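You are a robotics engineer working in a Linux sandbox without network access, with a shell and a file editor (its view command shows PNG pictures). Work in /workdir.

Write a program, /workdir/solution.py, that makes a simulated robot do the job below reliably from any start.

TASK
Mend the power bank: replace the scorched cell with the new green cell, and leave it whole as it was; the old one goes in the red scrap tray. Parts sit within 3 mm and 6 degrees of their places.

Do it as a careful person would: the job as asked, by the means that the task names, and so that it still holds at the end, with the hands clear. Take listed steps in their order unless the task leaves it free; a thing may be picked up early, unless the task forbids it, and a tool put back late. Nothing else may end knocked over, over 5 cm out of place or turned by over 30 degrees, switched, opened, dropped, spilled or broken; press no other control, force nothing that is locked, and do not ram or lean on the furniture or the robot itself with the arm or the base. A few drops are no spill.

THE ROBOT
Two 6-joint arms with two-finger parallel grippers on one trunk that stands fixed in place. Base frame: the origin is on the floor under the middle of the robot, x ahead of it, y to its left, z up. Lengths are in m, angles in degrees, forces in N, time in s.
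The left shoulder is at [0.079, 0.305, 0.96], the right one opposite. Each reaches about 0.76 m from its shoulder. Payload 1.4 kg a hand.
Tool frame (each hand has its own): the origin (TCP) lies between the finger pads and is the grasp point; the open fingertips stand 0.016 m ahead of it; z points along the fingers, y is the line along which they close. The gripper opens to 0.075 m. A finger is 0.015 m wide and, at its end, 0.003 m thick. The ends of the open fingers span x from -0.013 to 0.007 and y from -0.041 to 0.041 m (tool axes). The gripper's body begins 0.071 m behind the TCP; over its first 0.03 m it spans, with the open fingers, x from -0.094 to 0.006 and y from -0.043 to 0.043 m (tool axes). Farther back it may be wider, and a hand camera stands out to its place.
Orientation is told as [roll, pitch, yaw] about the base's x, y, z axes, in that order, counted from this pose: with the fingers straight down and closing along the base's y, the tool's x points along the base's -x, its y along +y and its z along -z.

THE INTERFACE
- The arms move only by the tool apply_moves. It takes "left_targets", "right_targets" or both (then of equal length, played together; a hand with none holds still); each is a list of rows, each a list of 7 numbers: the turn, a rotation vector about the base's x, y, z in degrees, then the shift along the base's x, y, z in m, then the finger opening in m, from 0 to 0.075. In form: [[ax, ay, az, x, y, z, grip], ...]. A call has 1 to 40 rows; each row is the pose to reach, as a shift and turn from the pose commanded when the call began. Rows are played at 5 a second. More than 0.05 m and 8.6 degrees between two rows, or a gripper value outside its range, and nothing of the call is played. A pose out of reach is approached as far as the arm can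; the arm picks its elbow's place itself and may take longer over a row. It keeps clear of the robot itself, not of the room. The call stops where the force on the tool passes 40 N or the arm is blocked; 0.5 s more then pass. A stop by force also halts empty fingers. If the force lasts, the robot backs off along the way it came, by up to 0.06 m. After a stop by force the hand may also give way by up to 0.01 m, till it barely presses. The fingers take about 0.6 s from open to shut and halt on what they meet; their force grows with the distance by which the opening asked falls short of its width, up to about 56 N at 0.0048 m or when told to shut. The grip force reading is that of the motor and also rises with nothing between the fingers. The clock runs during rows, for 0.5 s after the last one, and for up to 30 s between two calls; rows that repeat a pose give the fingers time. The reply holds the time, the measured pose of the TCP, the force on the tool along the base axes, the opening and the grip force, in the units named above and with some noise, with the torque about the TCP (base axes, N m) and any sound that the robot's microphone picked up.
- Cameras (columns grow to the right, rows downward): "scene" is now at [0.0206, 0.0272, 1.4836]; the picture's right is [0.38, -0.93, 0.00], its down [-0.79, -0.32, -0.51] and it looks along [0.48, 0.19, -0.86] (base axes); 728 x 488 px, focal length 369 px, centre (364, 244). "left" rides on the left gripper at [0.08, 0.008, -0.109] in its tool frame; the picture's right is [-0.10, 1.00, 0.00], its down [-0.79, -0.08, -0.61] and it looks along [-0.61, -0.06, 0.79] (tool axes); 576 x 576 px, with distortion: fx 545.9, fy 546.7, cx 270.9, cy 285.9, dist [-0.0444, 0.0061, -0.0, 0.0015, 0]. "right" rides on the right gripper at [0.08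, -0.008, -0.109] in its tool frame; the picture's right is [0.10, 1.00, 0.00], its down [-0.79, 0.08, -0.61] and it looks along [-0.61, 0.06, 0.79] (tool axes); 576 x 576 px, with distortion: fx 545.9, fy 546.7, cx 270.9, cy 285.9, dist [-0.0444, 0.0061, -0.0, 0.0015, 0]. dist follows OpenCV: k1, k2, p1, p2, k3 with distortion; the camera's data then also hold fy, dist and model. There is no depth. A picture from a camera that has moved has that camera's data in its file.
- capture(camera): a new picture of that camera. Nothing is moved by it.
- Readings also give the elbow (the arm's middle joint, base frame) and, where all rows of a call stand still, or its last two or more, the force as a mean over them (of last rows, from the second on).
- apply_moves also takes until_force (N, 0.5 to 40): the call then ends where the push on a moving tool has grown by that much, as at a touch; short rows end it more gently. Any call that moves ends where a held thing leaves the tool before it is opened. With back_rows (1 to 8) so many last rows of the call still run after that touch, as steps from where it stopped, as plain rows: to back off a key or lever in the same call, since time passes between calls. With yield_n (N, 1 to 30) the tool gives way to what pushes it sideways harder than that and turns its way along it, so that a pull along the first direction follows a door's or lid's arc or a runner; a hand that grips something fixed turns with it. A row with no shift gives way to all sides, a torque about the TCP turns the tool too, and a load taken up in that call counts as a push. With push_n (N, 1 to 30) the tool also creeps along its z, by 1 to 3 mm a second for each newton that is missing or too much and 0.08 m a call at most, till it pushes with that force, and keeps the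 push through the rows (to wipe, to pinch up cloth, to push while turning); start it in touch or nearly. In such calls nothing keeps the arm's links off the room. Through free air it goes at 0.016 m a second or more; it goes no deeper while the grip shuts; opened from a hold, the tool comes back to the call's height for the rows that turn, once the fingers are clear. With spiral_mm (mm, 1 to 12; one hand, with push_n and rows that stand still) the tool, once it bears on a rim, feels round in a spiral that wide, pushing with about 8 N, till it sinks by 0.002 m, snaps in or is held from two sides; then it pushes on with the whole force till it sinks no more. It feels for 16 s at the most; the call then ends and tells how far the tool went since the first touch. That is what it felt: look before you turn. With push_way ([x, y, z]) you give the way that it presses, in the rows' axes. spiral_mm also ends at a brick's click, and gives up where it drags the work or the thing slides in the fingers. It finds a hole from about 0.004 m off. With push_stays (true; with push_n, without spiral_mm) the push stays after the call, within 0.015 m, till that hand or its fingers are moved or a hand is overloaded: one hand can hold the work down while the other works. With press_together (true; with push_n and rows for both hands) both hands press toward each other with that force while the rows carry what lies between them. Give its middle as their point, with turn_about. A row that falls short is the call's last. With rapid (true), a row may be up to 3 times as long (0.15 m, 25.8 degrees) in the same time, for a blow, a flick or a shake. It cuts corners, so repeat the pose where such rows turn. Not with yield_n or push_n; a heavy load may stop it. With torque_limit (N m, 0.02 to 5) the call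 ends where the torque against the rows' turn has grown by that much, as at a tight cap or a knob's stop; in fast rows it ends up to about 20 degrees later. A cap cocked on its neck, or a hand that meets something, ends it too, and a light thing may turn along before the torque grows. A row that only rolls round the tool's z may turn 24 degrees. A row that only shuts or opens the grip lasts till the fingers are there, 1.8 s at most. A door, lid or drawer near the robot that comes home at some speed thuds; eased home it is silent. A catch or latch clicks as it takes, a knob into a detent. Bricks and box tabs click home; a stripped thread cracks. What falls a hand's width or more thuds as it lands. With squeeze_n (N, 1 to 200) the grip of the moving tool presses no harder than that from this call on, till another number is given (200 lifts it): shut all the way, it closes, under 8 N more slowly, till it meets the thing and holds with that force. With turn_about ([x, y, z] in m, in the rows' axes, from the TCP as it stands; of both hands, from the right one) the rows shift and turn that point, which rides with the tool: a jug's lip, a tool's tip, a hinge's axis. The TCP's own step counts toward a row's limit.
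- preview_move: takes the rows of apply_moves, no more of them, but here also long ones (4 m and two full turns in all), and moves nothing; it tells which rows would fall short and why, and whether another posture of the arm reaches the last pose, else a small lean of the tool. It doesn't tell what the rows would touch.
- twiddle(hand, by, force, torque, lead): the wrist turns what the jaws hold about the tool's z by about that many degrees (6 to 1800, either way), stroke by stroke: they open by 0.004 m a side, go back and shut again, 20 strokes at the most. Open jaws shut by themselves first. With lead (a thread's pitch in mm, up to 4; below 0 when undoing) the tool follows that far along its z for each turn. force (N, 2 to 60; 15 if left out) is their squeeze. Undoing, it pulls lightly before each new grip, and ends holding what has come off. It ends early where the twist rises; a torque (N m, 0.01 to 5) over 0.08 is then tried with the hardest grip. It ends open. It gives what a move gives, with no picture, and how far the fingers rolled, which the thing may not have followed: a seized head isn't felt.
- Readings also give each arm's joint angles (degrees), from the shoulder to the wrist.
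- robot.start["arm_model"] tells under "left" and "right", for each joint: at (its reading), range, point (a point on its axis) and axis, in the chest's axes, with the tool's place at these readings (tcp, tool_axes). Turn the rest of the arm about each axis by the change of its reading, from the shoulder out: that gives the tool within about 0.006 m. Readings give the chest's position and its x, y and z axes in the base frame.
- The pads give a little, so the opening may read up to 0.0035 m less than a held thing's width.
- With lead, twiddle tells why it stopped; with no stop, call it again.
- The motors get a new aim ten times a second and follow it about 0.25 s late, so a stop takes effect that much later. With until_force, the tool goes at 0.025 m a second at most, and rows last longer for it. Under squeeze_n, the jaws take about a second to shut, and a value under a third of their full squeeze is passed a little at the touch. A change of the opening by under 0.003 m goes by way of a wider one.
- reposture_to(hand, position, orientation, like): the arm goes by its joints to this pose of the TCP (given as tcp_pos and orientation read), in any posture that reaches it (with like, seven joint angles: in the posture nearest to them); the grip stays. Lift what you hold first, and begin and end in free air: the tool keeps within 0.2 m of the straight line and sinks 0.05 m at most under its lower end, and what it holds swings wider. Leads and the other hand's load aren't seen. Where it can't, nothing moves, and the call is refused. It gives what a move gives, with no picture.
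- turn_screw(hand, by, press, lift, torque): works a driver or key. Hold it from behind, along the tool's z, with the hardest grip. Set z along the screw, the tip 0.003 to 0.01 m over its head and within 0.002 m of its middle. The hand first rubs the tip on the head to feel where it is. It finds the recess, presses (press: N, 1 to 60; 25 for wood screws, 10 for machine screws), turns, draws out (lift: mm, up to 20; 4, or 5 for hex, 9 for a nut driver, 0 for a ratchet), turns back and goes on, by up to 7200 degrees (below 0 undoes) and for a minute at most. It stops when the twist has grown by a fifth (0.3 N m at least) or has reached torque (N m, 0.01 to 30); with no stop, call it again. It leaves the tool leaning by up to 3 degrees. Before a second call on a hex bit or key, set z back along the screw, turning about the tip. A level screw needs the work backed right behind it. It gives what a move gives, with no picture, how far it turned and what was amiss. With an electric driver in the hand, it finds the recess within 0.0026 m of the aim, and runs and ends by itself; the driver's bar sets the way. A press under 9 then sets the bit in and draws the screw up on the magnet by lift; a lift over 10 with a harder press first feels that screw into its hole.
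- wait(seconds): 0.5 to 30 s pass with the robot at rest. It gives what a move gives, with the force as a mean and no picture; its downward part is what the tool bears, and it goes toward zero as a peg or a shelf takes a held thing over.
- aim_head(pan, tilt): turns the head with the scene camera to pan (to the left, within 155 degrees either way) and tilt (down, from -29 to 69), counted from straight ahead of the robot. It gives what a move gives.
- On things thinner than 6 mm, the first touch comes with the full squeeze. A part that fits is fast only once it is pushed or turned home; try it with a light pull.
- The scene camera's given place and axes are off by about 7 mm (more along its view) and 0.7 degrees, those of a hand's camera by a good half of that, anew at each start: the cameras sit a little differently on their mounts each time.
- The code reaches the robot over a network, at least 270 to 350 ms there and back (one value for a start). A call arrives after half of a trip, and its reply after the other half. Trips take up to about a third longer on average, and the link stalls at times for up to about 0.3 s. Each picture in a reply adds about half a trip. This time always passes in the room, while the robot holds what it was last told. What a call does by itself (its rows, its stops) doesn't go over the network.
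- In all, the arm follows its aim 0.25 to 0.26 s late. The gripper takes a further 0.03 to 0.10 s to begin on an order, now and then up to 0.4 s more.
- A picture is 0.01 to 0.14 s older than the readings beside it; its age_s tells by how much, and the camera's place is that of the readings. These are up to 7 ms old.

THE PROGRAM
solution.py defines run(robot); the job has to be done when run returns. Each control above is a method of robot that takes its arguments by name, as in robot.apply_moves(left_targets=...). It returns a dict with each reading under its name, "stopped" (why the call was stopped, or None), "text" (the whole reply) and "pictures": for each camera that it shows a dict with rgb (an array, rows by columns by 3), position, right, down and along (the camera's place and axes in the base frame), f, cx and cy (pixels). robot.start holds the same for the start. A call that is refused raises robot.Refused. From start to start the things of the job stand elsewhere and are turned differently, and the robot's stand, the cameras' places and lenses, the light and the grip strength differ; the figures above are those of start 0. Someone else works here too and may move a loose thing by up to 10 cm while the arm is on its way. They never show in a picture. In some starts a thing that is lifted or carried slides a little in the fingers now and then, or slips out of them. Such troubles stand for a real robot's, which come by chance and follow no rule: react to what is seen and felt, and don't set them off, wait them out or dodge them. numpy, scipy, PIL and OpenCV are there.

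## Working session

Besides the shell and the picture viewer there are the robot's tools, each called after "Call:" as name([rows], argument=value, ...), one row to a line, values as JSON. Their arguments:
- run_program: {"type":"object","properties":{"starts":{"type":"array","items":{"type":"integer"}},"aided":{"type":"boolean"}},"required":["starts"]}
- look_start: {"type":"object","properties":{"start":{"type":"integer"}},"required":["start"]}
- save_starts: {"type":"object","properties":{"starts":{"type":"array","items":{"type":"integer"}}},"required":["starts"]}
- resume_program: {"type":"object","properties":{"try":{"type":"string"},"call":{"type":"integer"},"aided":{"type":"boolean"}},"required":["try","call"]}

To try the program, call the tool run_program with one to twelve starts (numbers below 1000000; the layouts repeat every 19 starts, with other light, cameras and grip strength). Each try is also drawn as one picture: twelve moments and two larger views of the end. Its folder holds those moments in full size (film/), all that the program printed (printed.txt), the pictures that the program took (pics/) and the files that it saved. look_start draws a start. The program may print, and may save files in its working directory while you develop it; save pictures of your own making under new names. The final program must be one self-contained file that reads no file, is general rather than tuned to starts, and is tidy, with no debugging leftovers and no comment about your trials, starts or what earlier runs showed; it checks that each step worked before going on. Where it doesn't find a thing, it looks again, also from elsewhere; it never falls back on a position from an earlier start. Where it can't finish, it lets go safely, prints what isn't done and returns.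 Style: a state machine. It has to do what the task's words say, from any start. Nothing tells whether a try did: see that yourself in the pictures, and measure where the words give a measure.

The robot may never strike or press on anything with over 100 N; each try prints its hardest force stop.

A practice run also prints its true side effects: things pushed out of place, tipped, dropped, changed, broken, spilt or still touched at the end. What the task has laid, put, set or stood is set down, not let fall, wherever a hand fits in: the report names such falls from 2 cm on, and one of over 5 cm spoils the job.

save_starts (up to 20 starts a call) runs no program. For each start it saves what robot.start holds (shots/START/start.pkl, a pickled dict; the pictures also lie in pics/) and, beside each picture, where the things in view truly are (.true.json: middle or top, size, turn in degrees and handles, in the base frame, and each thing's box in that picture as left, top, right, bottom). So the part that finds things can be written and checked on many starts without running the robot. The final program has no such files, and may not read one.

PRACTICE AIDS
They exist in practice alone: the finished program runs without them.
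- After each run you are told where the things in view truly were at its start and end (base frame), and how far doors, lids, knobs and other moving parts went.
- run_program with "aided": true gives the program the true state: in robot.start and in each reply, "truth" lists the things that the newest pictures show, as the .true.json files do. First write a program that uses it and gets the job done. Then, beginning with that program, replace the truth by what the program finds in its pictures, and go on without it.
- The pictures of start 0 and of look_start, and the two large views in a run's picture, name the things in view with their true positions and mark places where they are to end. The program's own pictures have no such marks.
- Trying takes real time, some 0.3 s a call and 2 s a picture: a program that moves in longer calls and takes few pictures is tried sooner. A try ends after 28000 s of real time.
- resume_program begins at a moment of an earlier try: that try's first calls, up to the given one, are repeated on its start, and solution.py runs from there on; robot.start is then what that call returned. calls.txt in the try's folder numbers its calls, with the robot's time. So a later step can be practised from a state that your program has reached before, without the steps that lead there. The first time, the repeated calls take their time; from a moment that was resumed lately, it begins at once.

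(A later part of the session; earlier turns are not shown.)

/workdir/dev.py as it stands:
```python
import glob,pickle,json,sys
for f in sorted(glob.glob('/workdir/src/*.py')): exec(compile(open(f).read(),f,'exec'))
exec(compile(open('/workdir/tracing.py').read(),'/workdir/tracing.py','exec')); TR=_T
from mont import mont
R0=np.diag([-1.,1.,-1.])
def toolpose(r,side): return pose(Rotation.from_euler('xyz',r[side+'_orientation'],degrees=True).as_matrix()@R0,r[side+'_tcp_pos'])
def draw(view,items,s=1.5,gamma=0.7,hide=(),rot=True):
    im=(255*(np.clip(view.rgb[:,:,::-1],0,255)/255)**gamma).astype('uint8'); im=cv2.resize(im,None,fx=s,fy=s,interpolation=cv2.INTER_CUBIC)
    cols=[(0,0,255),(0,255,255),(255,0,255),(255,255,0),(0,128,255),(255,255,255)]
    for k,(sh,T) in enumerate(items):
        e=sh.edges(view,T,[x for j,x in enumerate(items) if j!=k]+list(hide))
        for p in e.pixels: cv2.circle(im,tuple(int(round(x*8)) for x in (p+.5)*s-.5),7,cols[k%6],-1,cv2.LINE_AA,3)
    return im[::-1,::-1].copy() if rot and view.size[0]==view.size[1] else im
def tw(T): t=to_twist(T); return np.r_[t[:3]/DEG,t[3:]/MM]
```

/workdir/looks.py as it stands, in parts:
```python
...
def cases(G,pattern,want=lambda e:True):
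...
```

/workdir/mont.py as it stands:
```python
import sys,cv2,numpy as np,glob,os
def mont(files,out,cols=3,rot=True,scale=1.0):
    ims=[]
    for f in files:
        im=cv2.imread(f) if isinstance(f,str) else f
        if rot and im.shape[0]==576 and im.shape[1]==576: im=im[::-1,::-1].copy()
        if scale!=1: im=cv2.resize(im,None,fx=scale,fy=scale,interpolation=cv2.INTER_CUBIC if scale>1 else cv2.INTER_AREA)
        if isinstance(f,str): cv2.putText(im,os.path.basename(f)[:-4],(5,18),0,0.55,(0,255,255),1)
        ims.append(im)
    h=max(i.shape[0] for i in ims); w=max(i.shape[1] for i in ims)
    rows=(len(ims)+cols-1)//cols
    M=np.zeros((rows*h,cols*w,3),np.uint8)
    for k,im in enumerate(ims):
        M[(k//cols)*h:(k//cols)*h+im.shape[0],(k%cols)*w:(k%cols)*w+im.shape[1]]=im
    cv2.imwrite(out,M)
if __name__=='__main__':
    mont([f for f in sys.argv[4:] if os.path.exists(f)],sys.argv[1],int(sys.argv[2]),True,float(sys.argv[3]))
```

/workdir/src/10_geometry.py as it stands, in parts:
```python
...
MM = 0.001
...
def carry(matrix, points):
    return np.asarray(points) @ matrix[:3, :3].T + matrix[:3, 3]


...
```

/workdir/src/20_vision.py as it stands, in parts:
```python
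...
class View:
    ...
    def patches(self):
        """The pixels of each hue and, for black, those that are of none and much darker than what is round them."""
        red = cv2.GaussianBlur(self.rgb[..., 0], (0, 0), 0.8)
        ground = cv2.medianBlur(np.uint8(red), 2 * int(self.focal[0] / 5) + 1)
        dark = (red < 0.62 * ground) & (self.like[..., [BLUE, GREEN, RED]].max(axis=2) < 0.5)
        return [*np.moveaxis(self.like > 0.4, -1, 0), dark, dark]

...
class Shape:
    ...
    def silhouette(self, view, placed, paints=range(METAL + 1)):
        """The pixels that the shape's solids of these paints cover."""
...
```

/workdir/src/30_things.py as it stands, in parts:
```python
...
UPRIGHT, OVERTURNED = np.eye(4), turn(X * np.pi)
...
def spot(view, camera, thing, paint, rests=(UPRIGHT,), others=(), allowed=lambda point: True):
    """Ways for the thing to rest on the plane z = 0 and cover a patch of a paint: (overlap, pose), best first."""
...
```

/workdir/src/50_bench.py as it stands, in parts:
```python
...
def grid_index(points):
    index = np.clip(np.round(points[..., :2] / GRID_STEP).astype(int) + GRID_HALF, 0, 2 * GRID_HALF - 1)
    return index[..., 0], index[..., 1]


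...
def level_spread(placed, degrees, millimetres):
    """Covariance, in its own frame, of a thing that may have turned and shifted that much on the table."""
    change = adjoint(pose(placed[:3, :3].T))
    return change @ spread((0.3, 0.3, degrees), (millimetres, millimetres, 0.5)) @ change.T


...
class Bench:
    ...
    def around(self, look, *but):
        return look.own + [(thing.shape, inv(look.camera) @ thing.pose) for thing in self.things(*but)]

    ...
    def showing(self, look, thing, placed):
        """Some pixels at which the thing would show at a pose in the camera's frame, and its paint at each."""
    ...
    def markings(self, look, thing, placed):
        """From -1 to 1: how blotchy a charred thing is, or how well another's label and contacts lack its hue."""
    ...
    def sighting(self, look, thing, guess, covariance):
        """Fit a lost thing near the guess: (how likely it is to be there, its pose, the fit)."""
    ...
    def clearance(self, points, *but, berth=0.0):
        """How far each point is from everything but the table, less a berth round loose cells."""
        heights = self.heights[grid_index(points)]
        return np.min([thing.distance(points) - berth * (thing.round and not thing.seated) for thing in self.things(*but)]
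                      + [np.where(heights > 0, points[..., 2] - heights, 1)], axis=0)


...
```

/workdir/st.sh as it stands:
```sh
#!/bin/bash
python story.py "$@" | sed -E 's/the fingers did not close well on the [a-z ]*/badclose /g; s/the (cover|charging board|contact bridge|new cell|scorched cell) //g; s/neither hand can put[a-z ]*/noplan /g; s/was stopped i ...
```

Call:
run_program(starts=[110,111,112,114,115,116,117,118,129,148,167,132], aided=true)

```text
start 110: the program ran to its end; ended at 484 s after 170 calls; force stops 0; side effects: none; picture: runs/022_start110/film.png
truly, at the start (base frame, m): new green cell middle [0.449, -0.176, 0.763], turned 121.0 degrees; blue cover middle [0.53, -0.18, 0.807], turned -90.0 degrees; red scrap tray top [0.45, 0.02, 0.734], turned -90.0 degrees; red scrap tray middle [0.45, 0.02, 0.742], turned -90.0 degrees; white cell holder middle [0.46, -0.36, 0.739], turned -90.0 degrees; silver lens adapter middle [0.515, 0.325, 0.742], turned -90.0 degrees
truly, at the end (base frame, m): green cell middle [0.53, -0.148, 0.783], turned -90.0 degrees; green cell middle [0.53, -0.169, 0.783], turned -90.0 degrees; new green cell middle [0.449, -0.176, 0.763], turned 121.0 degrees; green cell middle [0.53, -0.211, 0.783], turned -90.0 degrees; orange contact bridge middle [0.571, -0.369, 0.734], turned -120.0 degrees; charging board middle [0.377, -0.328, 0.738], turned -90.0 degrees; blue cover middle [0.353, -0.182, 0.769], turned -90.0 degrees; scorched cell middle [0.347, -0.044, 0.763], turned -136.0 degrees; red scrap tray top [0.45, 0.02, 0.734], turned -90.0 degrees; zoom lens middle [0.515, 0.405, 0.776], turned -90.0 degrees; silver lens adapter middle [0.515, 0.325, 0.742], turned -90.0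 degrees; white cell holder middle [0.46, -0.36, 0.739], turned -90.0 degrees; red column knob middle [0.6, 0.325, 0.739], turned -90.0 degrees; blue camera middle [0.6, 0.405, 0.75], turned -90.0 degrees; focus arm middle [0.556, 0.51, 0.744], turned -90.0 degrees; red scrap tray middle [0.45, 0.02, 0.742], turned -90.0 degrees
carry_over: there is no clear way for the left arm
carry_over: there is no clear way for the left arm
carry_over: there is no clear way for the left arm
carry_over: there is no clear way for the left arm
carry_over: there is no clear way for the left arm
carry_over: there is no clear way for the left arm
carry_over: there is no clear way for the left arm
carry_over: there is no clear way for the left arm
carry_over: there is no clear way for the left arm
carry_over: there is no clear way for the left arm
carry_over: there is no clear way for the left arm
carry_over: there is no clear way for the left arm
Not done: putting the scorched cell in the scrap tray.
Not done: putting the new cell in the power bank.
Not done: putting the contact bridge in the power bank.
Not done: putting the charging board in the power bank.
Not done: putting the cover in the power bank.

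start 111: the program ran to its end; ended at 541 s after 269 calls; force stops 0; side effects: none; picture: runs/022_start111/film.png
truly, at the start (base frame, m): new green cell middle [0.624, 0.029, 0.763], turned 75.0 degrees; blue cover middle [0.502, 0.247, 0.807], turned -45.0 degrees; red scrap tray top [0.453, 0.131, 0.734], turned -78.0 degrees; red scrap tray middle [0.453, 0.131, 0.742], turned -78.0 degrees; white cell holder middle [0.58, 0.071, 0.739], turned -45.0 degrees
truly, at the end (base frame, m): blue cover middle [0.502, 0.247, 0.807], turned -45.0 degrees; scorched cell middle [0.457, 0.13, 0.767], turned -37.0 degrees; red scrap tray top [0.453, 0.131, 0.734], turned -78.0 degrees; red column knob middle [0.195, 0.654, 0.739], turned -45.0 degrees; small monitor middle [0.29, 0.693, 0.775], turned -45.0 degrees; wooden monitor holder middle [0.29, 0.693, 0.739], turned -45.0 degrees
The power bank is mended.

start 112: the program ran to its end; ended at 552 s after 276 calls; force stops 0; side effects: none; picture: runs/022_start112/film.png
truly, at the start (base frame, m): new green cell middle [0.405, -0.122, 0.763], turned -22.0 degrees; blue cover middle [0.48, -0.13, 0.807], turned -90.0 degrees; red scrap tray top [0.4, 0.07, 0.734], turned -90.0 degrees; white cell holder middle [0.41, -0.31, 0.739], turned -90.0 degrees; red scrap tray middle [0.4, 0.07, 0.742], turned -90.0 degrees; power bank leaflet middle [0.668, -0.146, 0.863], turned -93.0 degrees
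truly, at the end (base frame, m): new green cell middle [0.48, -0.141, 0.783], turned -23.0 degrees; blue cover middle [0.48, -0.13, 0.807], turned -90.0 degrees; scorched cell middle [0.4, 0.07, 0.767], turned -90.0 degrees; red scrap tray top [0.4, 0.07, 0.734], turned -90.0 degrees; white cell holder middle [0.41, -0.31, 0.739], turned -90.0 degrees; zoom lens middle [0.465, 0.455, 0.776], turned -90.0 degrees; silver lens adapter middle [0.465, 0.375, 0.742], turned -90.0 degrees; red column knob middle [0.55, 0.375, 0.739], turned -90.0 degrees; red scrap tray middle [0.4, 0.07, 0.742], turned -90.0 degrees; blue camera middle [0.55, 0.455, 0.75], turned -90.0 degrees; focus arm middle [0.506, 0.56, 0.744], turned -90.0 degrees; small monitor middle [0.645, 0.335, 0.775], turned -90.0 degrees
The power bank is mended.

start 114: the program ran to its end; ended at 486 s after 230 calls; force stops 0; side effects: none; picture: runs/022_start114/film.png
truly, at the start (base frame, m): new green cell middle [0.456, 0.149, 0.763], turned -107.0 degrees; blue cover middle [0.467, 0.283, 0.807], turned -45.0 degrees; red scrap tray top [0.269, 0.368, 0.734], turned -45.0 degrees; red scrap tray middle [0.269, 0.368, 0.742], turned -45.0 degrees; power bank leaflet middle [0.614, 0.469, 0.863], turned -50.0 degrees; silver lens adapter middle [0.099, 0.629, 0.742], turned -45.0 degrees
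truly, at the end (base frame, m): blue cover middle [0.467, 0.283, 0.807], turned -45.0 degrees; scorched cell middle [0.268, 0.368, 0.767], turned -66.0 degrees; red scrap tray top [0.269, 0.368, 0.734], turned -45.0 degrees; red scrap tray middle [0.269, 0.368, 0.742], turned -45.0 degrees; small monitor middle [0.255, 0.728, 0.775], turned -45.0 degrees; wooden monitor holder middle [0.255, 0.728, 0.739], turned -45.0 degrees; power bank leaflet middle [0.614, 0.469, 0.863], turned -50.0 degrees
The power bank is mended.

start 115: the program ran to its end; ended at 558 s after 271 calls; force stops 0; side effects: none; picture: runs/022_start115/film.png
truly, at the start (base frame, m): new green cell middle [0.495, 0.121, 0.763], turned 28.0 degrees; blue cover middle [0.48, -0.03, 0.807], turned -90.0 degrees; red scrap tray top [0.354, -0.076, 0.734], turned 15.0 degrees; red scrap tray middle [0.354, -0.076, 0.742], turned 15.0 degrees; white cell holder middle [0.41, -0.21, 0.739], turned -90.0 degrees
truly, at the end (base frame, m): new green cell middle [0.48, -0.04, 0.783], turned 58.0 degrees; blue cover middle [0.48, -0.03, 0.807], turned -90.0 degrees; scorched cell middle [0.354, -0.072, 0.767], turned -86.0 degrees; red scrap tray top [0.354, -0.076, 0.734], turned 15.0 degrees; white cell holder middle [0.41, -0.21, 0.739], turned -90.0 degrees; silver lens adapter middle [0.465, 0.475, 0.742], turned -90.0 degrees; zoom lens middle [0.465, 0.555, 0.776], turned -90.0 degrees; red column knob middle [0.55, 0.475, 0.739], turned -90.0 degrees; red scrap tray middle [0.354, -0.076, 0.742], turned 15.0 degrees; blue camera middle [0.55, 0.555, 0.75], turned -90.0 degrees; small monitor middle [0.645, 0.435, 0.775], turned -90.0 degrees
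grasp: the fingers did not close well on the contact bridge
The power bank is mended.

start 116: the program ran to its end; ended at 516 s after 255 calls; force stops 0; side effects: none; picture: runs/022_start116/film.png
truly, at the start (base frame, m): new green cell middle [0.457, 0.403, 0.763], turned 137.0 degrees; blue cover middle [0.431, 0.247, 0.807], turned -45.0 degrees; red scrap tray top [0.233, 0.332, 0.734], turned -45.0 degrees; red scrap tray middle [0.233, 0.332, 0.742], turned -45.0 degrees; white cell holder middle [0.509, 0.071, 0.739], turned -45.0 degrees; power bank leaflet middle [0.584, 0.496, 0.863], turned -53.0 degrees; silver lens adapter middle [0.064, 0.594, 0.742], turned -45.0 degrees; red column knob middle [0.124, 0.654, 0.739], turned -45.0 degrees
truly, at the end (base frame, m): blue cover middle [0.431, 0.247, 0.807], turned -45.0 degrees; scorched cell middle [0.23, 0.329, 0.767], turned -85.0 degrees; red scrap tray top [0.233, 0.332, 0.734], turned -45.0 degrees; red scrap tray middle [0.233, 0.332, 0.742], turned -45.0 degrees; small monitor middle [0.219, 0.693, 0.775], turned -45.0 degrees; wooden monitor holder middle [0.219, 0.693, 0.739], turned -45.0 degrees; zoom lens middle [0.007, 0.651, 0.776], turned -45.0 degrees; power bank leaflet middle [0.584, 0.496, 0.863], turned -53.0 degrees
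grasp: the fingers did not close well on the charging board
The power bank is mended.

start 117: the program ran to its end; ended at 543 s after 267 calls; force stops 0; side effects: none; picture: runs/022_start117/film.png
truly, at the start (base frame, m): new green cell middle [0.29, -0.147, 0.763], turned 127.0 degrees; blue cover middle [0.48, -0.03, 0.807], turned -90.0 degrees; red scrap tray top [0.4, 0.17, 0.734], turned -90.0 degrees; red scrap tray middle [0.4, 0.17, 0.742], turned -90.0 degrees; white cell holder middle [0.41, -0.21, 0.739], turned -90.0 degrees; silver lens adapter middle [0.465, 0.475, 0.742], turned -90.0 degrees
truly, at the end (base frame, m): blue cover middle [0.48, -0.03, 0.807], turned -90.0 degrees; scorched cell middle [0.403, 0.175, 0.767], turned -130.0 degrees; red scrap tray top [0.4, 0.17, 0.734], turned -90.0 degrees; white cell holder middle [0.41, -0.21, 0.739], turned -90.0 degrees; red scrap tray middle [0.4, 0.17, 0.742], turned -90.0 degrees; silver lens adapter middle [0.465, 0.475, 0.742], turned -90.0 degrees; zoom lens middle [0.465, 0.555, 0.776], turned -90.0 degrees; red column knob middle [0.55, 0.475, 0.739], turned -90.0 degrees; blue camera middle [0.55, 0.555, 0.75], turned -90.0 degrees; small monitor middle [0.645, 0.435, 0.775], turned -90.0 degrees
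grasp: the fingers did not close well on the charging board
The power bank is mended.

start 118: the program ran to its end; ended at 508 s after 239 calls; force stops 0; side effects: none; picture: runs/022_start118/film.png
truly, at the start (base frame, m): new green cell middle [0.511, -0.172, 0.763], turned 179.0 degrees; blue cover middle [0.48, -0.03, 0.807], turned -90.0 degrees; red scrap tray top [0.4, 0.17, 0.734], turned -90.0 degrees; white cell holder middle [0.41, -0.21, 0.739], turned -90.0 degrees; red scrap tray middle [0.4, 0.17, 0.742], turned -90.0 degrees; power bank leaflet middle [0.702, -0.124, 0.863], turned -71.0 degrees
truly, at the end (base frame, m): new green cell middle [0.48, -0.041, 0.783], turned 179.0 degrees; blue cover middle [0.48, -0.03, 0.807], turned -90.0 degrees; scorched cell middle [0.401, 0.148, 0.767], turned -110.0 degrees; red scrap tray top [0.4, 0.17, 0.734], turned -90.0 degrees; white cell holder middle [0.41, -0.21, 0.739], turned -90.0 degrees; red scrap tray middle [0.4, 0.17, 0.742], turned -90.0 degrees; silver lens adapter middle [0.465, 0.475, 0.742], turned -90.0 degrees; zoom lens middle [0.465, 0.555, 0.776], turned -90.0 degrees; red column knob middle [0.55, 0.475, 0.739], turned -90.0 degrees; blue camera middle [0.55, 0.555, 0.75], turned -90.0 degrees; small monitor middle [0.645, 0.435, 0.775], turned -90.0 degrees
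The power bank is mended.

start 129: the program ran to its end; ended at 521 s after 179 calls; force stops 0; side effects: none; picture: runs/022_start129/film.png
truly, at the start (base frame, m): new green cell middle [0.449, -0.176, 0.763], turned 121.0 degrees; blue cover middle [0.53, -0.18, 0.807], turned -90.0 degrees; red scrap tray top [0.45, 0.02, 0.734], turned -90.0 degrees; white cell holder middle [0.46, -0.36, 0.739], turned -90.0 degrees; red scrap tray middle [0.45, 0.02, 0.742], turned -90.0 degrees; silver lens adapter middle [0.515, 0.325, 0.742], turned -90.0 degrees
truly, at the end (base frame, m): green cell middle [0.53, -0.148, 0.783], turned -90.0 degrees; green cell middle [0.53, -0.169, 0.783], turned -90.0 degrees; new green cell middle [0.449, -0.176, 0.763], turned 121.0 degrees; green cell middle [0.53, -0.211, 0.783], turned -90.0 degrees; orange contact bridge middle [0.558, -0.399, 0.734], turned -120.0 degrees; charging board middle [0.368, -0.326, 0.738], turned -90.0 degrees; blue cover middle [0.349, -0.181, 0.769], turned -90.0 degrees; scorched cell middle [0.416, -0.093, 0.763], turned -77.0 degrees; red scrap tray top [0.45, 0.02, 0.734], turned -90.0 degrees; zoom lens middle [0.515, 0.405, 0.776], turned -90.0 degrees; silver lens adapter middle [0.515, 0.325, 0.742], turned -90.0 degrees; white cell holder middle [0.46, -0.36, 0.739], turned -90.0 degrees; red column knob middle [0.6, 0.325, 0.739], turned -90.0 degrees; blue camera middle [0.6, 0.405, 0.75], turned -90.0 degrees; focus arm middle [0.556, 0.51, 0.744], turned -90.0 degrees; red scrap tray middle [0.45, 0.02, 0.742], turned -90.0 degrees
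grasp: the fingers did not close well on the charging board
carry_over: there is no clear way for the left arm
carry_over: there is no clear way for the left arm
carry_over: there is no clear way for the left arm
carry_over: there is no clear way for the left arm
carry_over: there is no clear way for the left arm
carry_over: there is no clear way for the left arm
carry_over: there is no clear way for the left arm
carry_over: there is no clear way for the left arm
carry_over: there is no clear way for the left arm
carry_over: there is no clear way for the left arm
carry_over: there is no clear way for the left arm
carry_over: there is no clear way for the left arm
Not done: putting the scorched cell in the scrap tray.
Not done: putting the new cell in the power bank.
Not done: putting the contact bridge in the power bank.
Not done: putting the charging board in the power bank.
Not done: putting the cover in the power bank.

start 148: the program ran to its end; ended at 606 s after 269 calls; force stops 0; side effects: none; picture: runs/022_start148/film.png
truly, at the start (base frame, m): new green cell middle [0.449, -0.176, 0.763], turned 121.0 degrees; blue cover middle [0.53, -0.18, 0.807], turned -90.0 degrees; red scrap tray top [0.45, 0.02, 0.734], turned -90.0 degrees; red scrap tray middle [0.45, 0.02, 0.742], turned -90.0 degrees; white cell holder middle [0.46, -0.36, 0.739], turned -90.0 degrees
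truly, at the end (base frame, m): new green cell middle [0.53, -0.191, 0.783], turned 122.0 degrees; blue cover middle [0.53, -0.18, 0.807], turned -90.0 degrees; scorched cell middle [0.449, 0.022, 0.767], turned 150.0 degrees; red scrap tray top [0.45, 0.02, 0.734], turned -90.0 degrees; zoom lens middle [0.515, 0.405, 0.776], turned -90.0 degrees; silver lens adapter middle [0.515, 0.325, 0.742], turned -90.0 degrees; white cell holder middle [0.46, -0.36, 0.739], turned -90.0 degrees; red column knob middle [0.6, 0.325, 0.739], turned -90.0 degrees; blue camera middle [0.6, 0.405, 0.75], turned -90.0 degrees; focus arm middle [0.556, 0.51, 0.744], turned -90.0 degrees; red scrap tray middle [0.45, 0.02, 0.742], turned -90.0 degrees
grasp: the fingers did not close well on the contact bridge
carry_over: the scrap tray is not where it was
The power bank is mended.

start 167: the program ran to its end; ended at 494 s after 172 calls; force stops 0; side effects: none; picture: runs/022_start167/film.png
truly, at the start (base frame, m): new green cell middle [0.449, -0.176, 0.763], turned 121.0 degrees; blue cover middle [0.53, -0.18, 0.807], turned -90.0 degrees; red scrap tray top [0.45, 0.02, 0.734], turned -90.0 degrees; red scrap tray middle [0.45, 0.02, 0.742], turned -90.0 degrees; white cell holder middle [0.46, -0.36, 0.739], turned -90.0 degrees
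truly, at the end (base frame, m): green cell middle [0.53, -0.148, 0.783], turned -90.0 degrees; green cell middle [0.53, -0.169, 0.783], turned -90.0 degrees; new green cell middle [0.449, -0.176, 0.763], turned 121.0 degrees; green cell middle [0.53, -0.211, 0.783], turned -90.0 degrees; orange contact bridge middle [0.566, -0.371, 0.734], turned -118.0 degrees; charging board middle [0.366, -0.325, 0.738], turned -91.0 degrees; blue cover middle [0.348, -0.18, 0.769], turned -90.0 degrees; scorched cell middle [0.418, -0.098, 0.763], turned -106.0 degrees; red scrap tray top [0.45, 0.02, 0.734], turned -90.0 degrees; zoom lens middle [0.515, 0.405, 0.776], turned -90.0 degrees; silver lens adapter middle [0.515, 0.325, 0.742], turned -90.0 degrees; white cell holder middle [0.46, -0.36, 0.739], turned -90.0 degrees; red column knob middle [0.6, 0.325, 0.739], turned -90.0 degrees; blue camera middle [0.6, 0.405, 0.75], turned -90.0 degrees; focus arm middle [0.556, 0.51, 0.744], turned -90.0 degrees; red scrap tray middle [0.45, 0.02, 0.742], turned -90.0 degrees
carry_over: there is no clear way for the left arm
carry_over: there is no clear way for the left arm
carry_over: there is no clear way for the left arm
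carry_over: there is no clear way for the left arm
carry_over: there is no clear way for the left arm
carry_over: there is no clear way for the left arm
carry_over: there is no clear way for the left arm
carry_over: there is no clear way for the left arm
carry_over: there is no clear way for the left arm
carry_over: there is no clear way for the left arm
carry_over: there is no clear way for the left arm
carry_over: there is no clear way for the left arm
Not done: putting the scorched cell in the scrap tray.
Not done: putting the new cell in the power bank.
Not done: putting the contact bridge in the power bank.
Not done: putting the charging board in the power bank.
Not done: putting the cover in the power bank.

start 132: the program ran to its end; ended at 509 s after 248 calls; force stops 0; side effects: none; picture: runs/022_start132/film.png
truly, at the start (base frame, m): new green cell middle [0.482, 0.334, 0.763], turned -37.0 degrees; blue cover middle [0.431, 0.318, 0.807], turned -45.0 degrees; red scrap tray top [0.233, 0.403, 0.734], turned -45.0 degrees; red scrap tray middle [0.233, 0.403, 0.742], turned -45.0 degrees; white cell holder middle [0.509, 0.141, 0.739], turned -45.0 degrees; power bank leaflet middle [0.584, 0.557, 0.863], turned -52.0 degrees
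truly, at the end (base frame, m): blue cover middle [0.431, 0.318, 0.807], turned -45.0 degrees; scorched cell middle [0.247, 0.412, 0.767], turned -64.0 degrees; red scrap tray top [0.233, 0.403, 0.734], turned -45.0 degrees; red scrap tray middle [0.233, 0.403, 0.742], turned -45.0 degrees; power bank leaflet middle [0.584, 0.557, 0.863], turned -52.0 degrees
The power bank is mended.
```

```bash
cd /workdir; ./st.sh 022 all | cut -c1-400; grep -n "plan\|travel\|==\|sightings" runs/022_start110/log.txt | sed 's/  */ /g' | awk '$2>=85' | cut -c1-190 | head -60
```

```text
# 022_start110 cpu 295 (+z0 m0.59 [-862 -357 14]) r8>+z0 r6>+z0 r5>+z0 r19>+z0 (+z0 m0.81 [-138 -179 34]) l3>+z0 l0>+z0 !136 there is no clear way for the left arm
# 022_start111 cpu 73 (+z0 m0.78 [53 -116 10]) l2>+z0 l3>+z0 l3>+z0 l2>+z0 (+z0 m0.50 [51 -115 37]) l4>+z0 l1>+z0 l2>+z0 l0>+z0
# 022_start112 cpu 70 (+z0 m0.86 [-204 -83 12]) r2>+z0 r4>+z0 r3>+z0 r2>+z0 (+z0 m0.55 [-201 -81 38]) r2>+z0 r1>+z0 r2>+z0 r0>+z0
# 022_start114 cpu 68 l2>+z0 l3>+z0 l3>+z0 l2>+z0 (+z0 m0.66 [-201 -80 37]) l2>+z0 (+z0 m0.70 [88 -102 32]) l1>+z0 l2>+z0 l0>+z0
# 022_start115 cpu 83 r3>+z0 r5>+z0 r4>+z0 r3>+z0 (+z0 m0.62 [44 -125 38]) r4>+z0 (+z0 m0.75 [-154 16 32]) r2>+z0 !152 badclose (+z0 m0.91 [222 95 3]) r3>+z0 r3>+z0 r2>+z0
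# 022_start116 cpu 70 l1>+z0 l3>+z0 !39 badclose 4>+z0 l3>+z0 l3>+z0 (+z0 m0.66 [-204 -84 39]) l2>+z0 l1>+z0 l2>+z0 l0>+z0
# 022_start117 cpu 77 (+z0 m0.85 [-204 -80 12]) r3>+z0 r5>+z0 !53 badclose 6>+z0 r5>+z0 r3>+z0 (+z1 m0.60 [-206 -76 37]) r2>+z0 r2>+z0 r3>+z0 r2>+z0
# 022_start118 cpu 75 r3>+z0 r5>+z0 r5>+z0 r4>+z0 (+z0 m0.57 [-178 -81 40]) r3>+z0 r3>+z0 r3>+z0 r2>+z0
# 022_start129 cpu 317 (+z0 m0.51 [-918 -382 8]) r8>+z0 r6>+z0 !44 badclose 6>+z0 r5>+z0 r19>+z0 (+z0 m0.70 [-88 -110 33]) l3>+z0 l0>+z0 !144 there is no clear way for the left arm
# 022_start132 cpu 70 (+z0 m0.69 [25 46 33]) l1>+z0 l3>+z0 l3>+z0 l5>+z0 (+z0 m0.68 [-198 -64 38]) l5>+z0 l1>+z0 l2>+z0 l0>+z0
# 022_start148 cpu 87 (+z0 m0.66 [-197 -70 11]) r8>+z0 r6>+z0 r5>+z0 !73 badclose 5>+z0 r6>+z0 !119 the scrap tray gone (+z0 m0.61 [-200 -78 37]) r6>+z0 r3>+z0 r4>+z0 r7>+z0
# 022_start167 cpu 313 (+z0 m0.51 [-924 -379 12]) r8>+z0 r6>+z0 r5>+z0 r19>+z0 (+z0 m0.74 [-82 -109 33]) l3>+z0 l0>+z0 !137 there is no clear way for the left arm
184: 85 == verify contact bridge on the table cpu 34
187: 86 == step_done contact bridge on the table cpu 34
188: 86 == next_step contact bridge on the table cpu 34
189: 86 == find_scorched scorched cell in the scrap tray cpu 34
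190: 86 travel right 0.0 [43.59 20. 29.61]
194: 88 == next_step scorched cell in the scrap tray cpu 35
195: 88 == choose scorched cell in the scrap tray cpu 35
196: 88 plan scorched cell 19.01 right tool z [-0.57 0. -0.82] at [ 7.71 -0. 64.86] goal +z0 [ 0. 0. -30. -136. -184. 0.]
197: 88 == approach scorched cell in the scrap tray cpu 104
198: 88 travel right 0.0 [27.78 20. 26.55]
207: 96 == grasp scorched cell in the scrap tray cpu 105
210: 97 == lift scorched cell in the scrap tray cpu 105
214: 99 == replan scorched cell in the scrap tray cpu 105
217: 101 sightings scrap tray TRUE [-200. -80. 12.] yaw 0.0 tilt 0
222: 101 plan scorched cell 13.19 right tool z [-0.57 0. -0.82] at [ 6.73 -0.09 66.27] goal +z0 [ 0. 0. -30. -136. -184. 0.]
223: 101 == carry_over scorched cell in the scrap tray cpu 108
224: 101 travel right 0.04 [20. 19.35 20. ]
228: 103 == set_down scorched cell in the scrap tray cpu 109
236: 108 == release scorched cell in the scrap tray cpu 109
240: 111 == look_again scorched cell in the scrap tray cpu 109
241: 111 travel right 0.0 [23.81 15.89 56.97]
243: 112 == recover scorched cell in the scrap tray cpu 109
244: 112 == next_step scorched cell in the scrap tray cpu 109
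245: 112 == search scorched cell in the scrap tray cpu 109
247: 114 sightings scorched cell | +z1 s0.63 m0.79 [-136. -178. 34.] TRUE [-137. -177. 33.] yaw -31.0 tilt 0
248: 114 travel right 0.0 [57.11 28.32 28.32]
251: 116 sightings scorched cell | +z0 s1.24 m0.81 [-138. -179. 34.] | +z0 s1.23 m0.80 [-137. -179. 36.] TRUE [-137. -177. 33.] yaw -31.0 tilt 0
252: 116 == next_step scorched cell in the scrap tray cpu 114
253: 116 == choose scorched cell in the scrap tray cpu 114
254: 116 plan scorched cell 3.04 left tool z [-0.19 0.17 -0.97] at [ 4.98 -0. 63.99] goal +z0 [ -0. -0. -48. -862. -357. 6.]
255: 116 travel right 0.0 [28.9 28.9 57.11]
257: 117 == calibrate scorched cell in the scrap tray cpu 218
258: 117 travel left 0.2 [66.22 43.55 60.74]
262: 119 travel left 0.0 [64.41 27.69 27.69]
266: 121 travel left 0.0 [27.1 24.58 28.4 ]
270: 123 == next_step scorched cell in the scrap tray cpu 222
271: 123 == choose scorched cell in the scrap tray cpu 222
272: 123 plan scorched cell 0.04 left tool z [-0.19 0.17 -0.97] at [ 4.98 -0. 63.99] goal +z0 [ -0. -0. -48. -862. -357. 6.]
273: 123 == approach scorched cell in the scrap tray cpu 228
274: 123 travel left 0.0 [28.16 21.04 33.35]
279: 125 sightings scorched cell | +z0 s1.12 m0.71 [-136. -181. 29.] | +z0 s1.12 m0.70 [-136. -181. 29.] TRUE [-137. -177. 33.] yaw -31.0 tilt 0
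288: 131 == grasp scorched cell in the scrap tray cpu 231
291: 132 == lift scorched cell in the scrap tray cpu 231
295: 134 == replan scorched cell in the scrap tray cpu 231
298: 136 sightings scrap tray TRUE [-200. -80. 12.] yaw 0.0 tilt 0
303: 136 plan scorched cell 0.04 left tool z [-0.18 0.16 -0.97] at [ 5.14 -0.01 62.41] goal +z0 [ -0. -0. -48. -862. -357. 6.]
304: 136 == carry_over scorched cell in the scrap tray cpu 232
305: 136 travel left 8315.27 [ 16.05 -92.19 20. ]
307: 136 == recover scorched cell in the scrap tray cpu 236
308: 136 == replan scorched cell in the scrap tray cpu 236
311: 138 sightings scrap tray TRUE [-200. -80. 12.] yaw 0.0 tilt 0
316: 138 plan scorched cell 0.2 left tool z [-0.18 0.16 -0.97] at [ 5.14 -0.01 62.41] goal +z0 [ -0. 0. -28. -862. -357. 6.]
317: 138 == carry_over scorched cell in the scrap tray cpu 237
318: 138 travel left 8536.67 [ 16.05 -92.19 20. ]
320: 138 == recover scorched cell in the scrap tray cpu 241
321: 138 == replan scorched cell in the scrap tray cpu 241
324: 140 sightings scrap tray TRUE [-200. -80. 12.] yaw 0.0 tilt 0
329: 140 plan scorched cell 0.29 left tool z [-0.18 0.16 -0.97] at [ 5.14 -0.01 62.41] goal +z0 [ -0. -0. -68. -862. -357. 6.]
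330: 140 == carry_over scorched cell in the scrap tray cpu 242
331: 140 travel left 8044.8 [ 16.05 -91.98 20. ]
```

View /workdir/runs/022_start112/film.png

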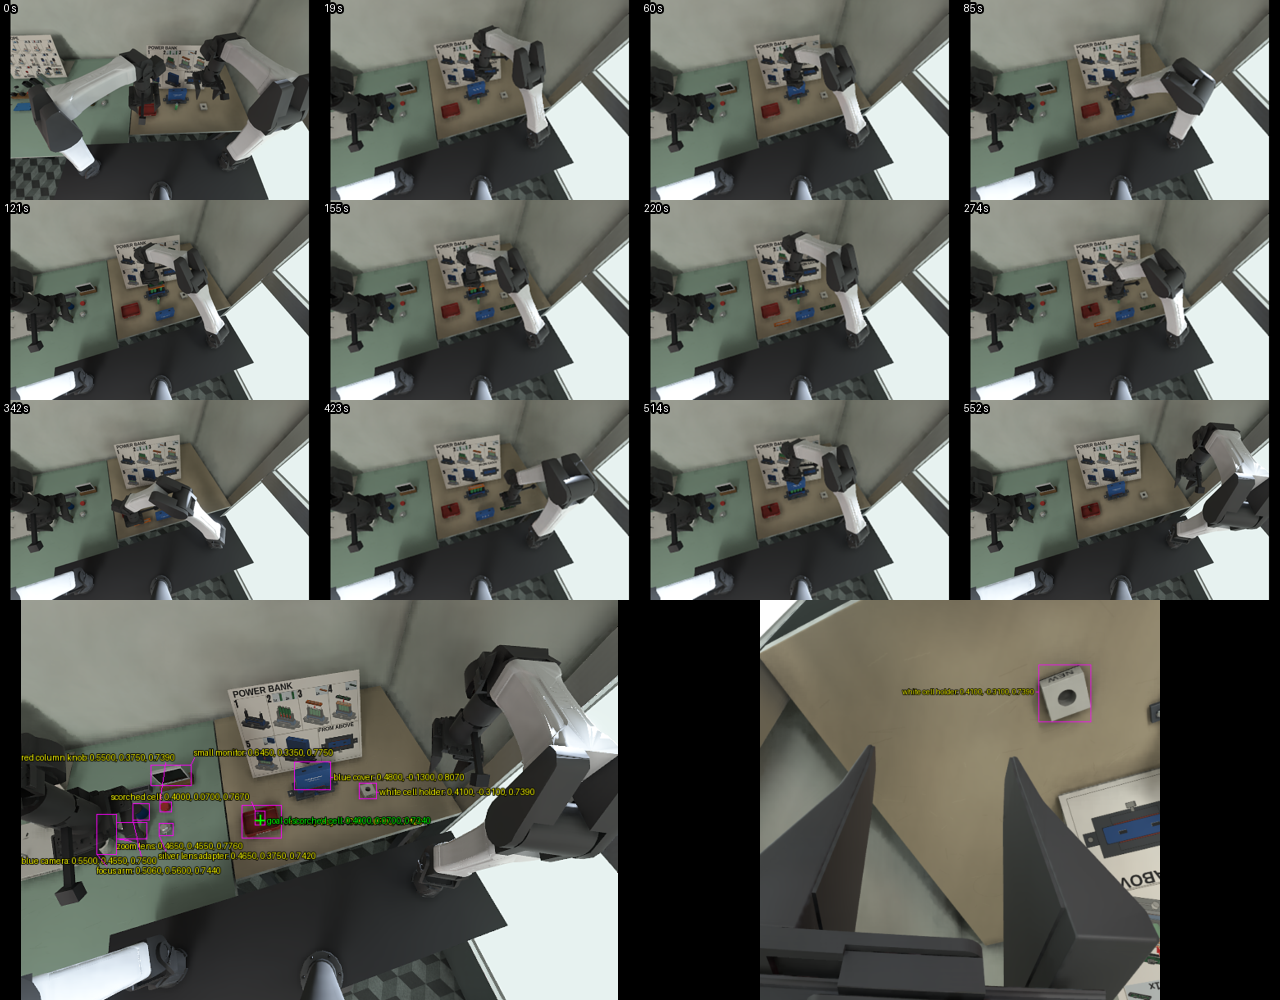

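```bash
cd /workdir; for s in 110 129 167 112 117 111 148 132; do grep -m6 "sightings" runs/022_start$s/log.txt | sed 's/  */ /g' | cut -c1-170 | head -4; echo; done; cat t14.py; cat t16.py; ls runs/022_start110/pics | head -8
```

```text
 4 sightings scrap tray TRUE [-200. -80. 12.] yaw 0.0 tilt 0
 4 sightings new cell | +z0 s0.93 m0.72 [ -3. -80. 33.] TRUE [ -4. -81. 33.] yaw 211.0 tilt 0
 13 sightings scrap tray TRUE [-200. -80. 12.] yaw 0.0 tilt 0
 15 sightings scrap tray | +z0 s0.75 m0.59 [-862. -357. 14.] TRUE [-200. -80. 12.] yaw 0.0 tilt 0

 4 sightings scrap tray TRUE [-200. -80. 12.] yaw 0.0 tilt 0
 4 sightings new cell | +z0 s0.94 m0.79 [ -3. -81. 33.] TRUE [ -4. -81. 33.] yaw 211.0 tilt 0
 13 sightings scrap tray TRUE [-200. -80. 12.] yaw 0.0 tilt 0
 15 sightings scrap tray | +z0 s0.70 m0.51 [-918. -382. 8.] TRUE [-200. -80. 12.] yaw 0.0 tilt 0

 4 sightings scrap tray TRUE [-200. -80. 12.] yaw 0.0 tilt 0
 4 sightings new cell | +z0 s0.85 m0.79 [ -3. -80. 33.] TRUE [ -4. -81. 33.] yaw 211.0 tilt 0
 13 sightings scrap tray TRUE [-200. -80. 12.] yaw 0.0 tilt 0
 15 sightings scrap tray | +z0 s0.74 m0.51 [-924. -379. 12.] TRUE [-200. -80. 12.] yaw 0.0 tilt 0

 4 sightings scrap tray TRUE [-200. -80. 12.] yaw 0.0 tilt 0
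 4 sightings new cell | +z0 s0.77 m0.70 [ -7. -72. 33.] TRUE [ -8. -75. 33.] yaw 68.0 tilt 0
 13 sightings scrap tray TRUE [-200. -80. 12.] yaw 0.0 tilt 0
 15 sightings scrap tray | +z0 s0.82 m0.86 [-204. -83. 12.] TRUE [-200. -80. 12.] yaw 0.0 tilt 0

 6 sightings scrap tray TRUE [-200. -80. 12.] yaw 0.0 tilt 0
 6 sightings new cell | +z0 s1.04 m0.76 [ 116. -194. 33.] TRUE [ 117. -190. 33.] yaw 217.0 tilt 0
 15 sightings scrap tray TRUE [-200. -80. 12.] yaw 0.0 tilt 0
 17 sightings scrap tray TRUE [-200. -80. 12.] yaw 0.0 tilt 0

 4 sightings scrap tray 
 4 sightings new cell | +z0 s1.25 m0.87 [240. -71. 33.] TRUE [240.42 -67.88 33. ] yaw 120.0 tilt 0
 13 sightings scrap tray 
 15 sightings scrap tray TRUE [ 47.38 -116.67 12. ] yaw -33.0 tilt 0

 4 sightings scrap tray TRUE [-200. -80. 12.] yaw 0.0 tilt 0
 4 sightings new cell | +z0 s1.14 m0.79 [ -3. -82. 33.] TRUE [ -4. -81. 33.] yaw 211.0 tilt 0
 13 sightings scrap tray TRUE [-200. -80. 12.] yaw 0.0 tilt 0
 15 sightings scrap tray | +z0 s0.60 m0.66 [-197. -70. 11.] TRUE [-200. -80. 12.] yaw 0.0 tilt 0

 4 sightings scrap tray | +z0 s1.33 m0.96 [-202. -81. 12.] TRUE [-200.11 -79.9 12. ] yaw 0.0 tilt 0
 4 sightings new cell TRUE [24.75 47.38 33. ] yaw 8.0 tilt 0
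 13 sightings new cell TRUE [24.75 47.38 33. ] yaw 8.0 tilt 0
 15 sightings new cell | +z0 s1.39 m0.69 [25. 46. 33.] TRUE [24.75 47.38 33. ] yaw 8.0 tilt 0

from dev import *
import dev,looks,time
from dev import _up
keep={}
dev.trace=lambda kind,*a: keep.update({kind:a})
for b,look,t,e in looks.cases(vars(dev),sys.argv[1],eval('lambda e:'+sys.argv[2])):
    err=lambda p: np.linalg.norm(carry(p,t.middle)-e['true'][0])/MM if e['true'] else -1
    if e['kind']=='measure':
        f=b.fit_thing(look,t,e['guess'],level_spread(e['guess'],3,5)); print(e['id'],e['cam'][0],e['state'],t.name[:9],'measure m%.2f u%d e%d'%(f.match,f.support,err(look.camera@f.pose)))
    elif e['kind']=='sightings':
        b.discover(look,t,tumbled=e['state'] not in('survey','replan') and bool(t.hints)); S=sorted(keep['sightings'][3],key=first,reverse=True)
        S=S[:1]+[s for s in S if np.linalg.norm(carry(s[1],t.middle)-carry(S[0][1],t.middle))>.02][:1]
        print(e['id'],e['cam'][0],e['state'],t.name[:9],*['| %s s%.2f m%.2f u%d e%d'%(_up(p),s,f.match,f.support,err(p)) for s,p,f in S])
from dev import *
import dev,looks,drops
from dev import _up
keep={}
dev.trace=lambda kind,*a: keep.update({kind:a}); dev.GOOD_MATCH=.35
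for b,look,t,e in (looks.cases(vars(dev),'017',lambda e:'scor' in e['name'] and e['kind']=='sightings') if sys.argv[1]=='a' else drops.cases()):
    if 'scor' not in t.name: continue
    if sys.argv[1]!='a':
        b.table=depth_within(~b.bare)<.06
        if e['cam']=='scene': hints=[t.seat]
        t.hints=list(hints)
    if b.discover(look,t) and e['cam']=='scene' and sys.argv[1]!='a': hints.append(t.pose)
    S=sorted(keep['sightings'][3],key=first,reverse=True)
    sm=cv2.GaussianBlur(look.view.rgb,(0,0),1.2); rough=np.sqrt(np.sum(np.square(np.gradient(np.log(sm+15),axis=(0,1))),axis=(0,3))); br=chroma(sm)@(-.542,-.84)
    err=lambda p: np.linalg.norm(carry(p,t.middle)-e['true'][0])/MM
    out=[]
    for grp in ([s for s in S if err(s[1])<12],[s for s in S if err(s[1])>35]):
        if not grp: out.append('-'*33); continue
        s,p,f=grp[0]; px,_=b.showing(look,t,f.pose)
        out.append('%-4s s%.2f m%.2f r%.3f b%.3f e%d'%(_up(p),s,f.match,np.median(rough[px]),br[px].std(),err(p)))
    print('%-7s'%e['id'][4:],e['cam'][0],' | '.join(out))
000_left.json
000_left.png
000_right.json
000_right.png
000_scene.json
000_scene.png
006_scene.json
006_scene.png
```

```bash
cd /workdir; export OMP_NUM_THREADS=1 OPENBLAS_NUM_THREADS=1; cat dev.py; cat > t18.py <<'E'
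from dev import *
import dev,looks
from dev import _up
for b,look,t,e in looks.cases(vars(dev),sys.argv[1],eval('lambda e:'+sys.argv[2])):
    print(e['id'],t.name,e['true'] and e['true'][0]/MM)
    for ov,p in spot(look.view,look.camera,t,t.hue,[UPRIGHT],b.around(look,t))[:4]:
        s,pl,f=b.sighting(look,t,p,level_spread(p,8,4))
        px,paints=b.showing(look,t,f.pose); pts=carry(pl,t.skin)
        print('   ov%.2f'%ov,(p[:2,3]/MM).round(),'table',b.table[grid_index(p[:2,3])],'s%.2f m%.2f u%d mk%.2f'%(s,f.match,f.support,b.markings(look,t,f.pose)),'paint %.2f'%(look.view.patches[t.hue][px].sum()/(len(paints)+10)),'clear',(b.clearance(pts,t).min()/MM).round(),(pts[:,2].min()/MM).round())
    im=look.view.rgb[:,:,::-1].copy(); own=np.max([s.silhouette(look.view,p) for s,p in look.own],axis=0)
    im[cv2.morphologyEx(own,cv2.MORPH_GRADIENT,np.ones((2,2)))>0]=(0,255,255); cv2.imwrite('v/k%s.png'%e['id'].replace('/','_'),im)
E
python t18.py 022 "e['state']=='survey' and e['id'].split('/')[1] in('110','111','117','132')"
```

```text
import glob,pickle,json,sys
for f in sorted(glob.glob('/workdir/src/*.py')): exec(compile(open(f).read(),f,'exec'))
exec(compile(open('/workdir/tracing.py').read(),'/workdir/tracing.py','exec')); TR=_T
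from mont import mont
R0=np.diag([-1.,1.,-1.])
def toolpose(r,side): return pose(Rotation.from_euler('xyz',r[side+'_orientation'],degrees=True).as_matrix()@R0,r[side+'_tcp_pos'])
def draw(view,items,s=1.5,gamma=0.7,hide=(),rot=True):
    im=(255*(np.clip(view.rgb[:,:,::-1],0,255)/255)**gamma).astype('uint8'); im=cv2.resize(im,None,fx=s,fy=s,interpolation=cv2.INTER_CUBIC)
    cols=[(0,0,255),(0,255,255),(255,0,255),(255,255,0),(0,128,255),(255,255,255)]
    for k,(sh,T) in enumerate(items):
        e=sh.edges(view,T,[x for j,x in enumerate(items) if j!=k]+list(hide))
        for p in e.pixels: cv2.circle(im,tuple(int(round(x*8)) for x in (p+.5)*s-.5),7,cols[k%6],-1,cv2.LINE_AA,3)
    return im[::-1,::-1].copy() if rot and view.size[0]==view.size[1] else im
def tw(T): t=to_twist(T); return np.r_[t[:3]/DEG,t[3:]/MM]
022/110/4 scrap tray [-200.  -80.   12.]
   ov0.95 [-197.  -78.] table False s1.31 m0.93 u21 mk0.00 paint 0.90 clear 49.0 -0.0
022/110/4 new cell [ -4. -81.  33.]
   ov0.82 [ -3. -81.] table True s0.93 m0.72 u5 mk0.22 paint 0.43 clear 24.0 0.0
   ov0.31 [-35. 475.] table False s0.59 m0.43 u2 mk0.18 paint 0.27 clear 431.0 0.0
022/111/4 scrap tray None
   ov0.93 [  50. -116.] table False s1.32 m0.92 u26 mk0.00 paint 0.91 clear 15.0 -0.0
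022/111/4 new cell [240.42 -67.88  33.  ]
   ov0.73 [239. -73.] table True s1.25 m0.87 u7 mk0.43 paint 0.52 clear 141.0 0.0
   ov0.28 [-19. 557.] table False s0.57 m0.45 u3 mk0.08 paint 0.28 clear 514.0 0.0
022/117/6 scrap tray [-200.  -80.   12.]
   ov0.96 [-202.  -78.] table False s1.31 m0.92 u22 mk0.00 paint 0.91 clear 52.0 -0.0
   ov0.21 [-557.   70.] table False s0.39 m0.36 u3 mk0.00 paint 0.17 clear 346.0 0.0
022/117/6 new cell [ 117. -190.   33.]
   ov0.59 [ 116. -195.] table True s1.04 m0.76 u4 mk0.43 paint 0.35 clear 129.0 0.0
   ov0.28 [ 33. 404.] table False s0.30 m0.27 u1 mk-0.10 paint 0.24 clear 361.0 0.0
022/132/4 scrap tray [-200.11  -79.9    12.  ]
   ov0.96 [-201.  -81.] table True s1.33 m0.96 u15 mk0.00 paint 0.93 clear 54.0 -0.0
   ov0.38 [-1111.    81.] table False s0.72 m0.65 u5 mk0.00 paint 0.37 clear 737.0 0.0
022/132/4 new cell [24.75 47.38 33.  ]
   ov0.33 [-113.  542.] table False s0.43 m0.33 u2 mk0.05 paint 0.26 clear 499.0 0.0
   ov0.25 [ 557. -461.] table False s0.27 m0.30 u1 mk0.00 paint 0.09 clear 344.0 0.0[ WARN:0@1.738] global loadsave.cpp:1063 imwrite_ Unsupported depth image for selected encoder is fallbacked to CV_8U.
```

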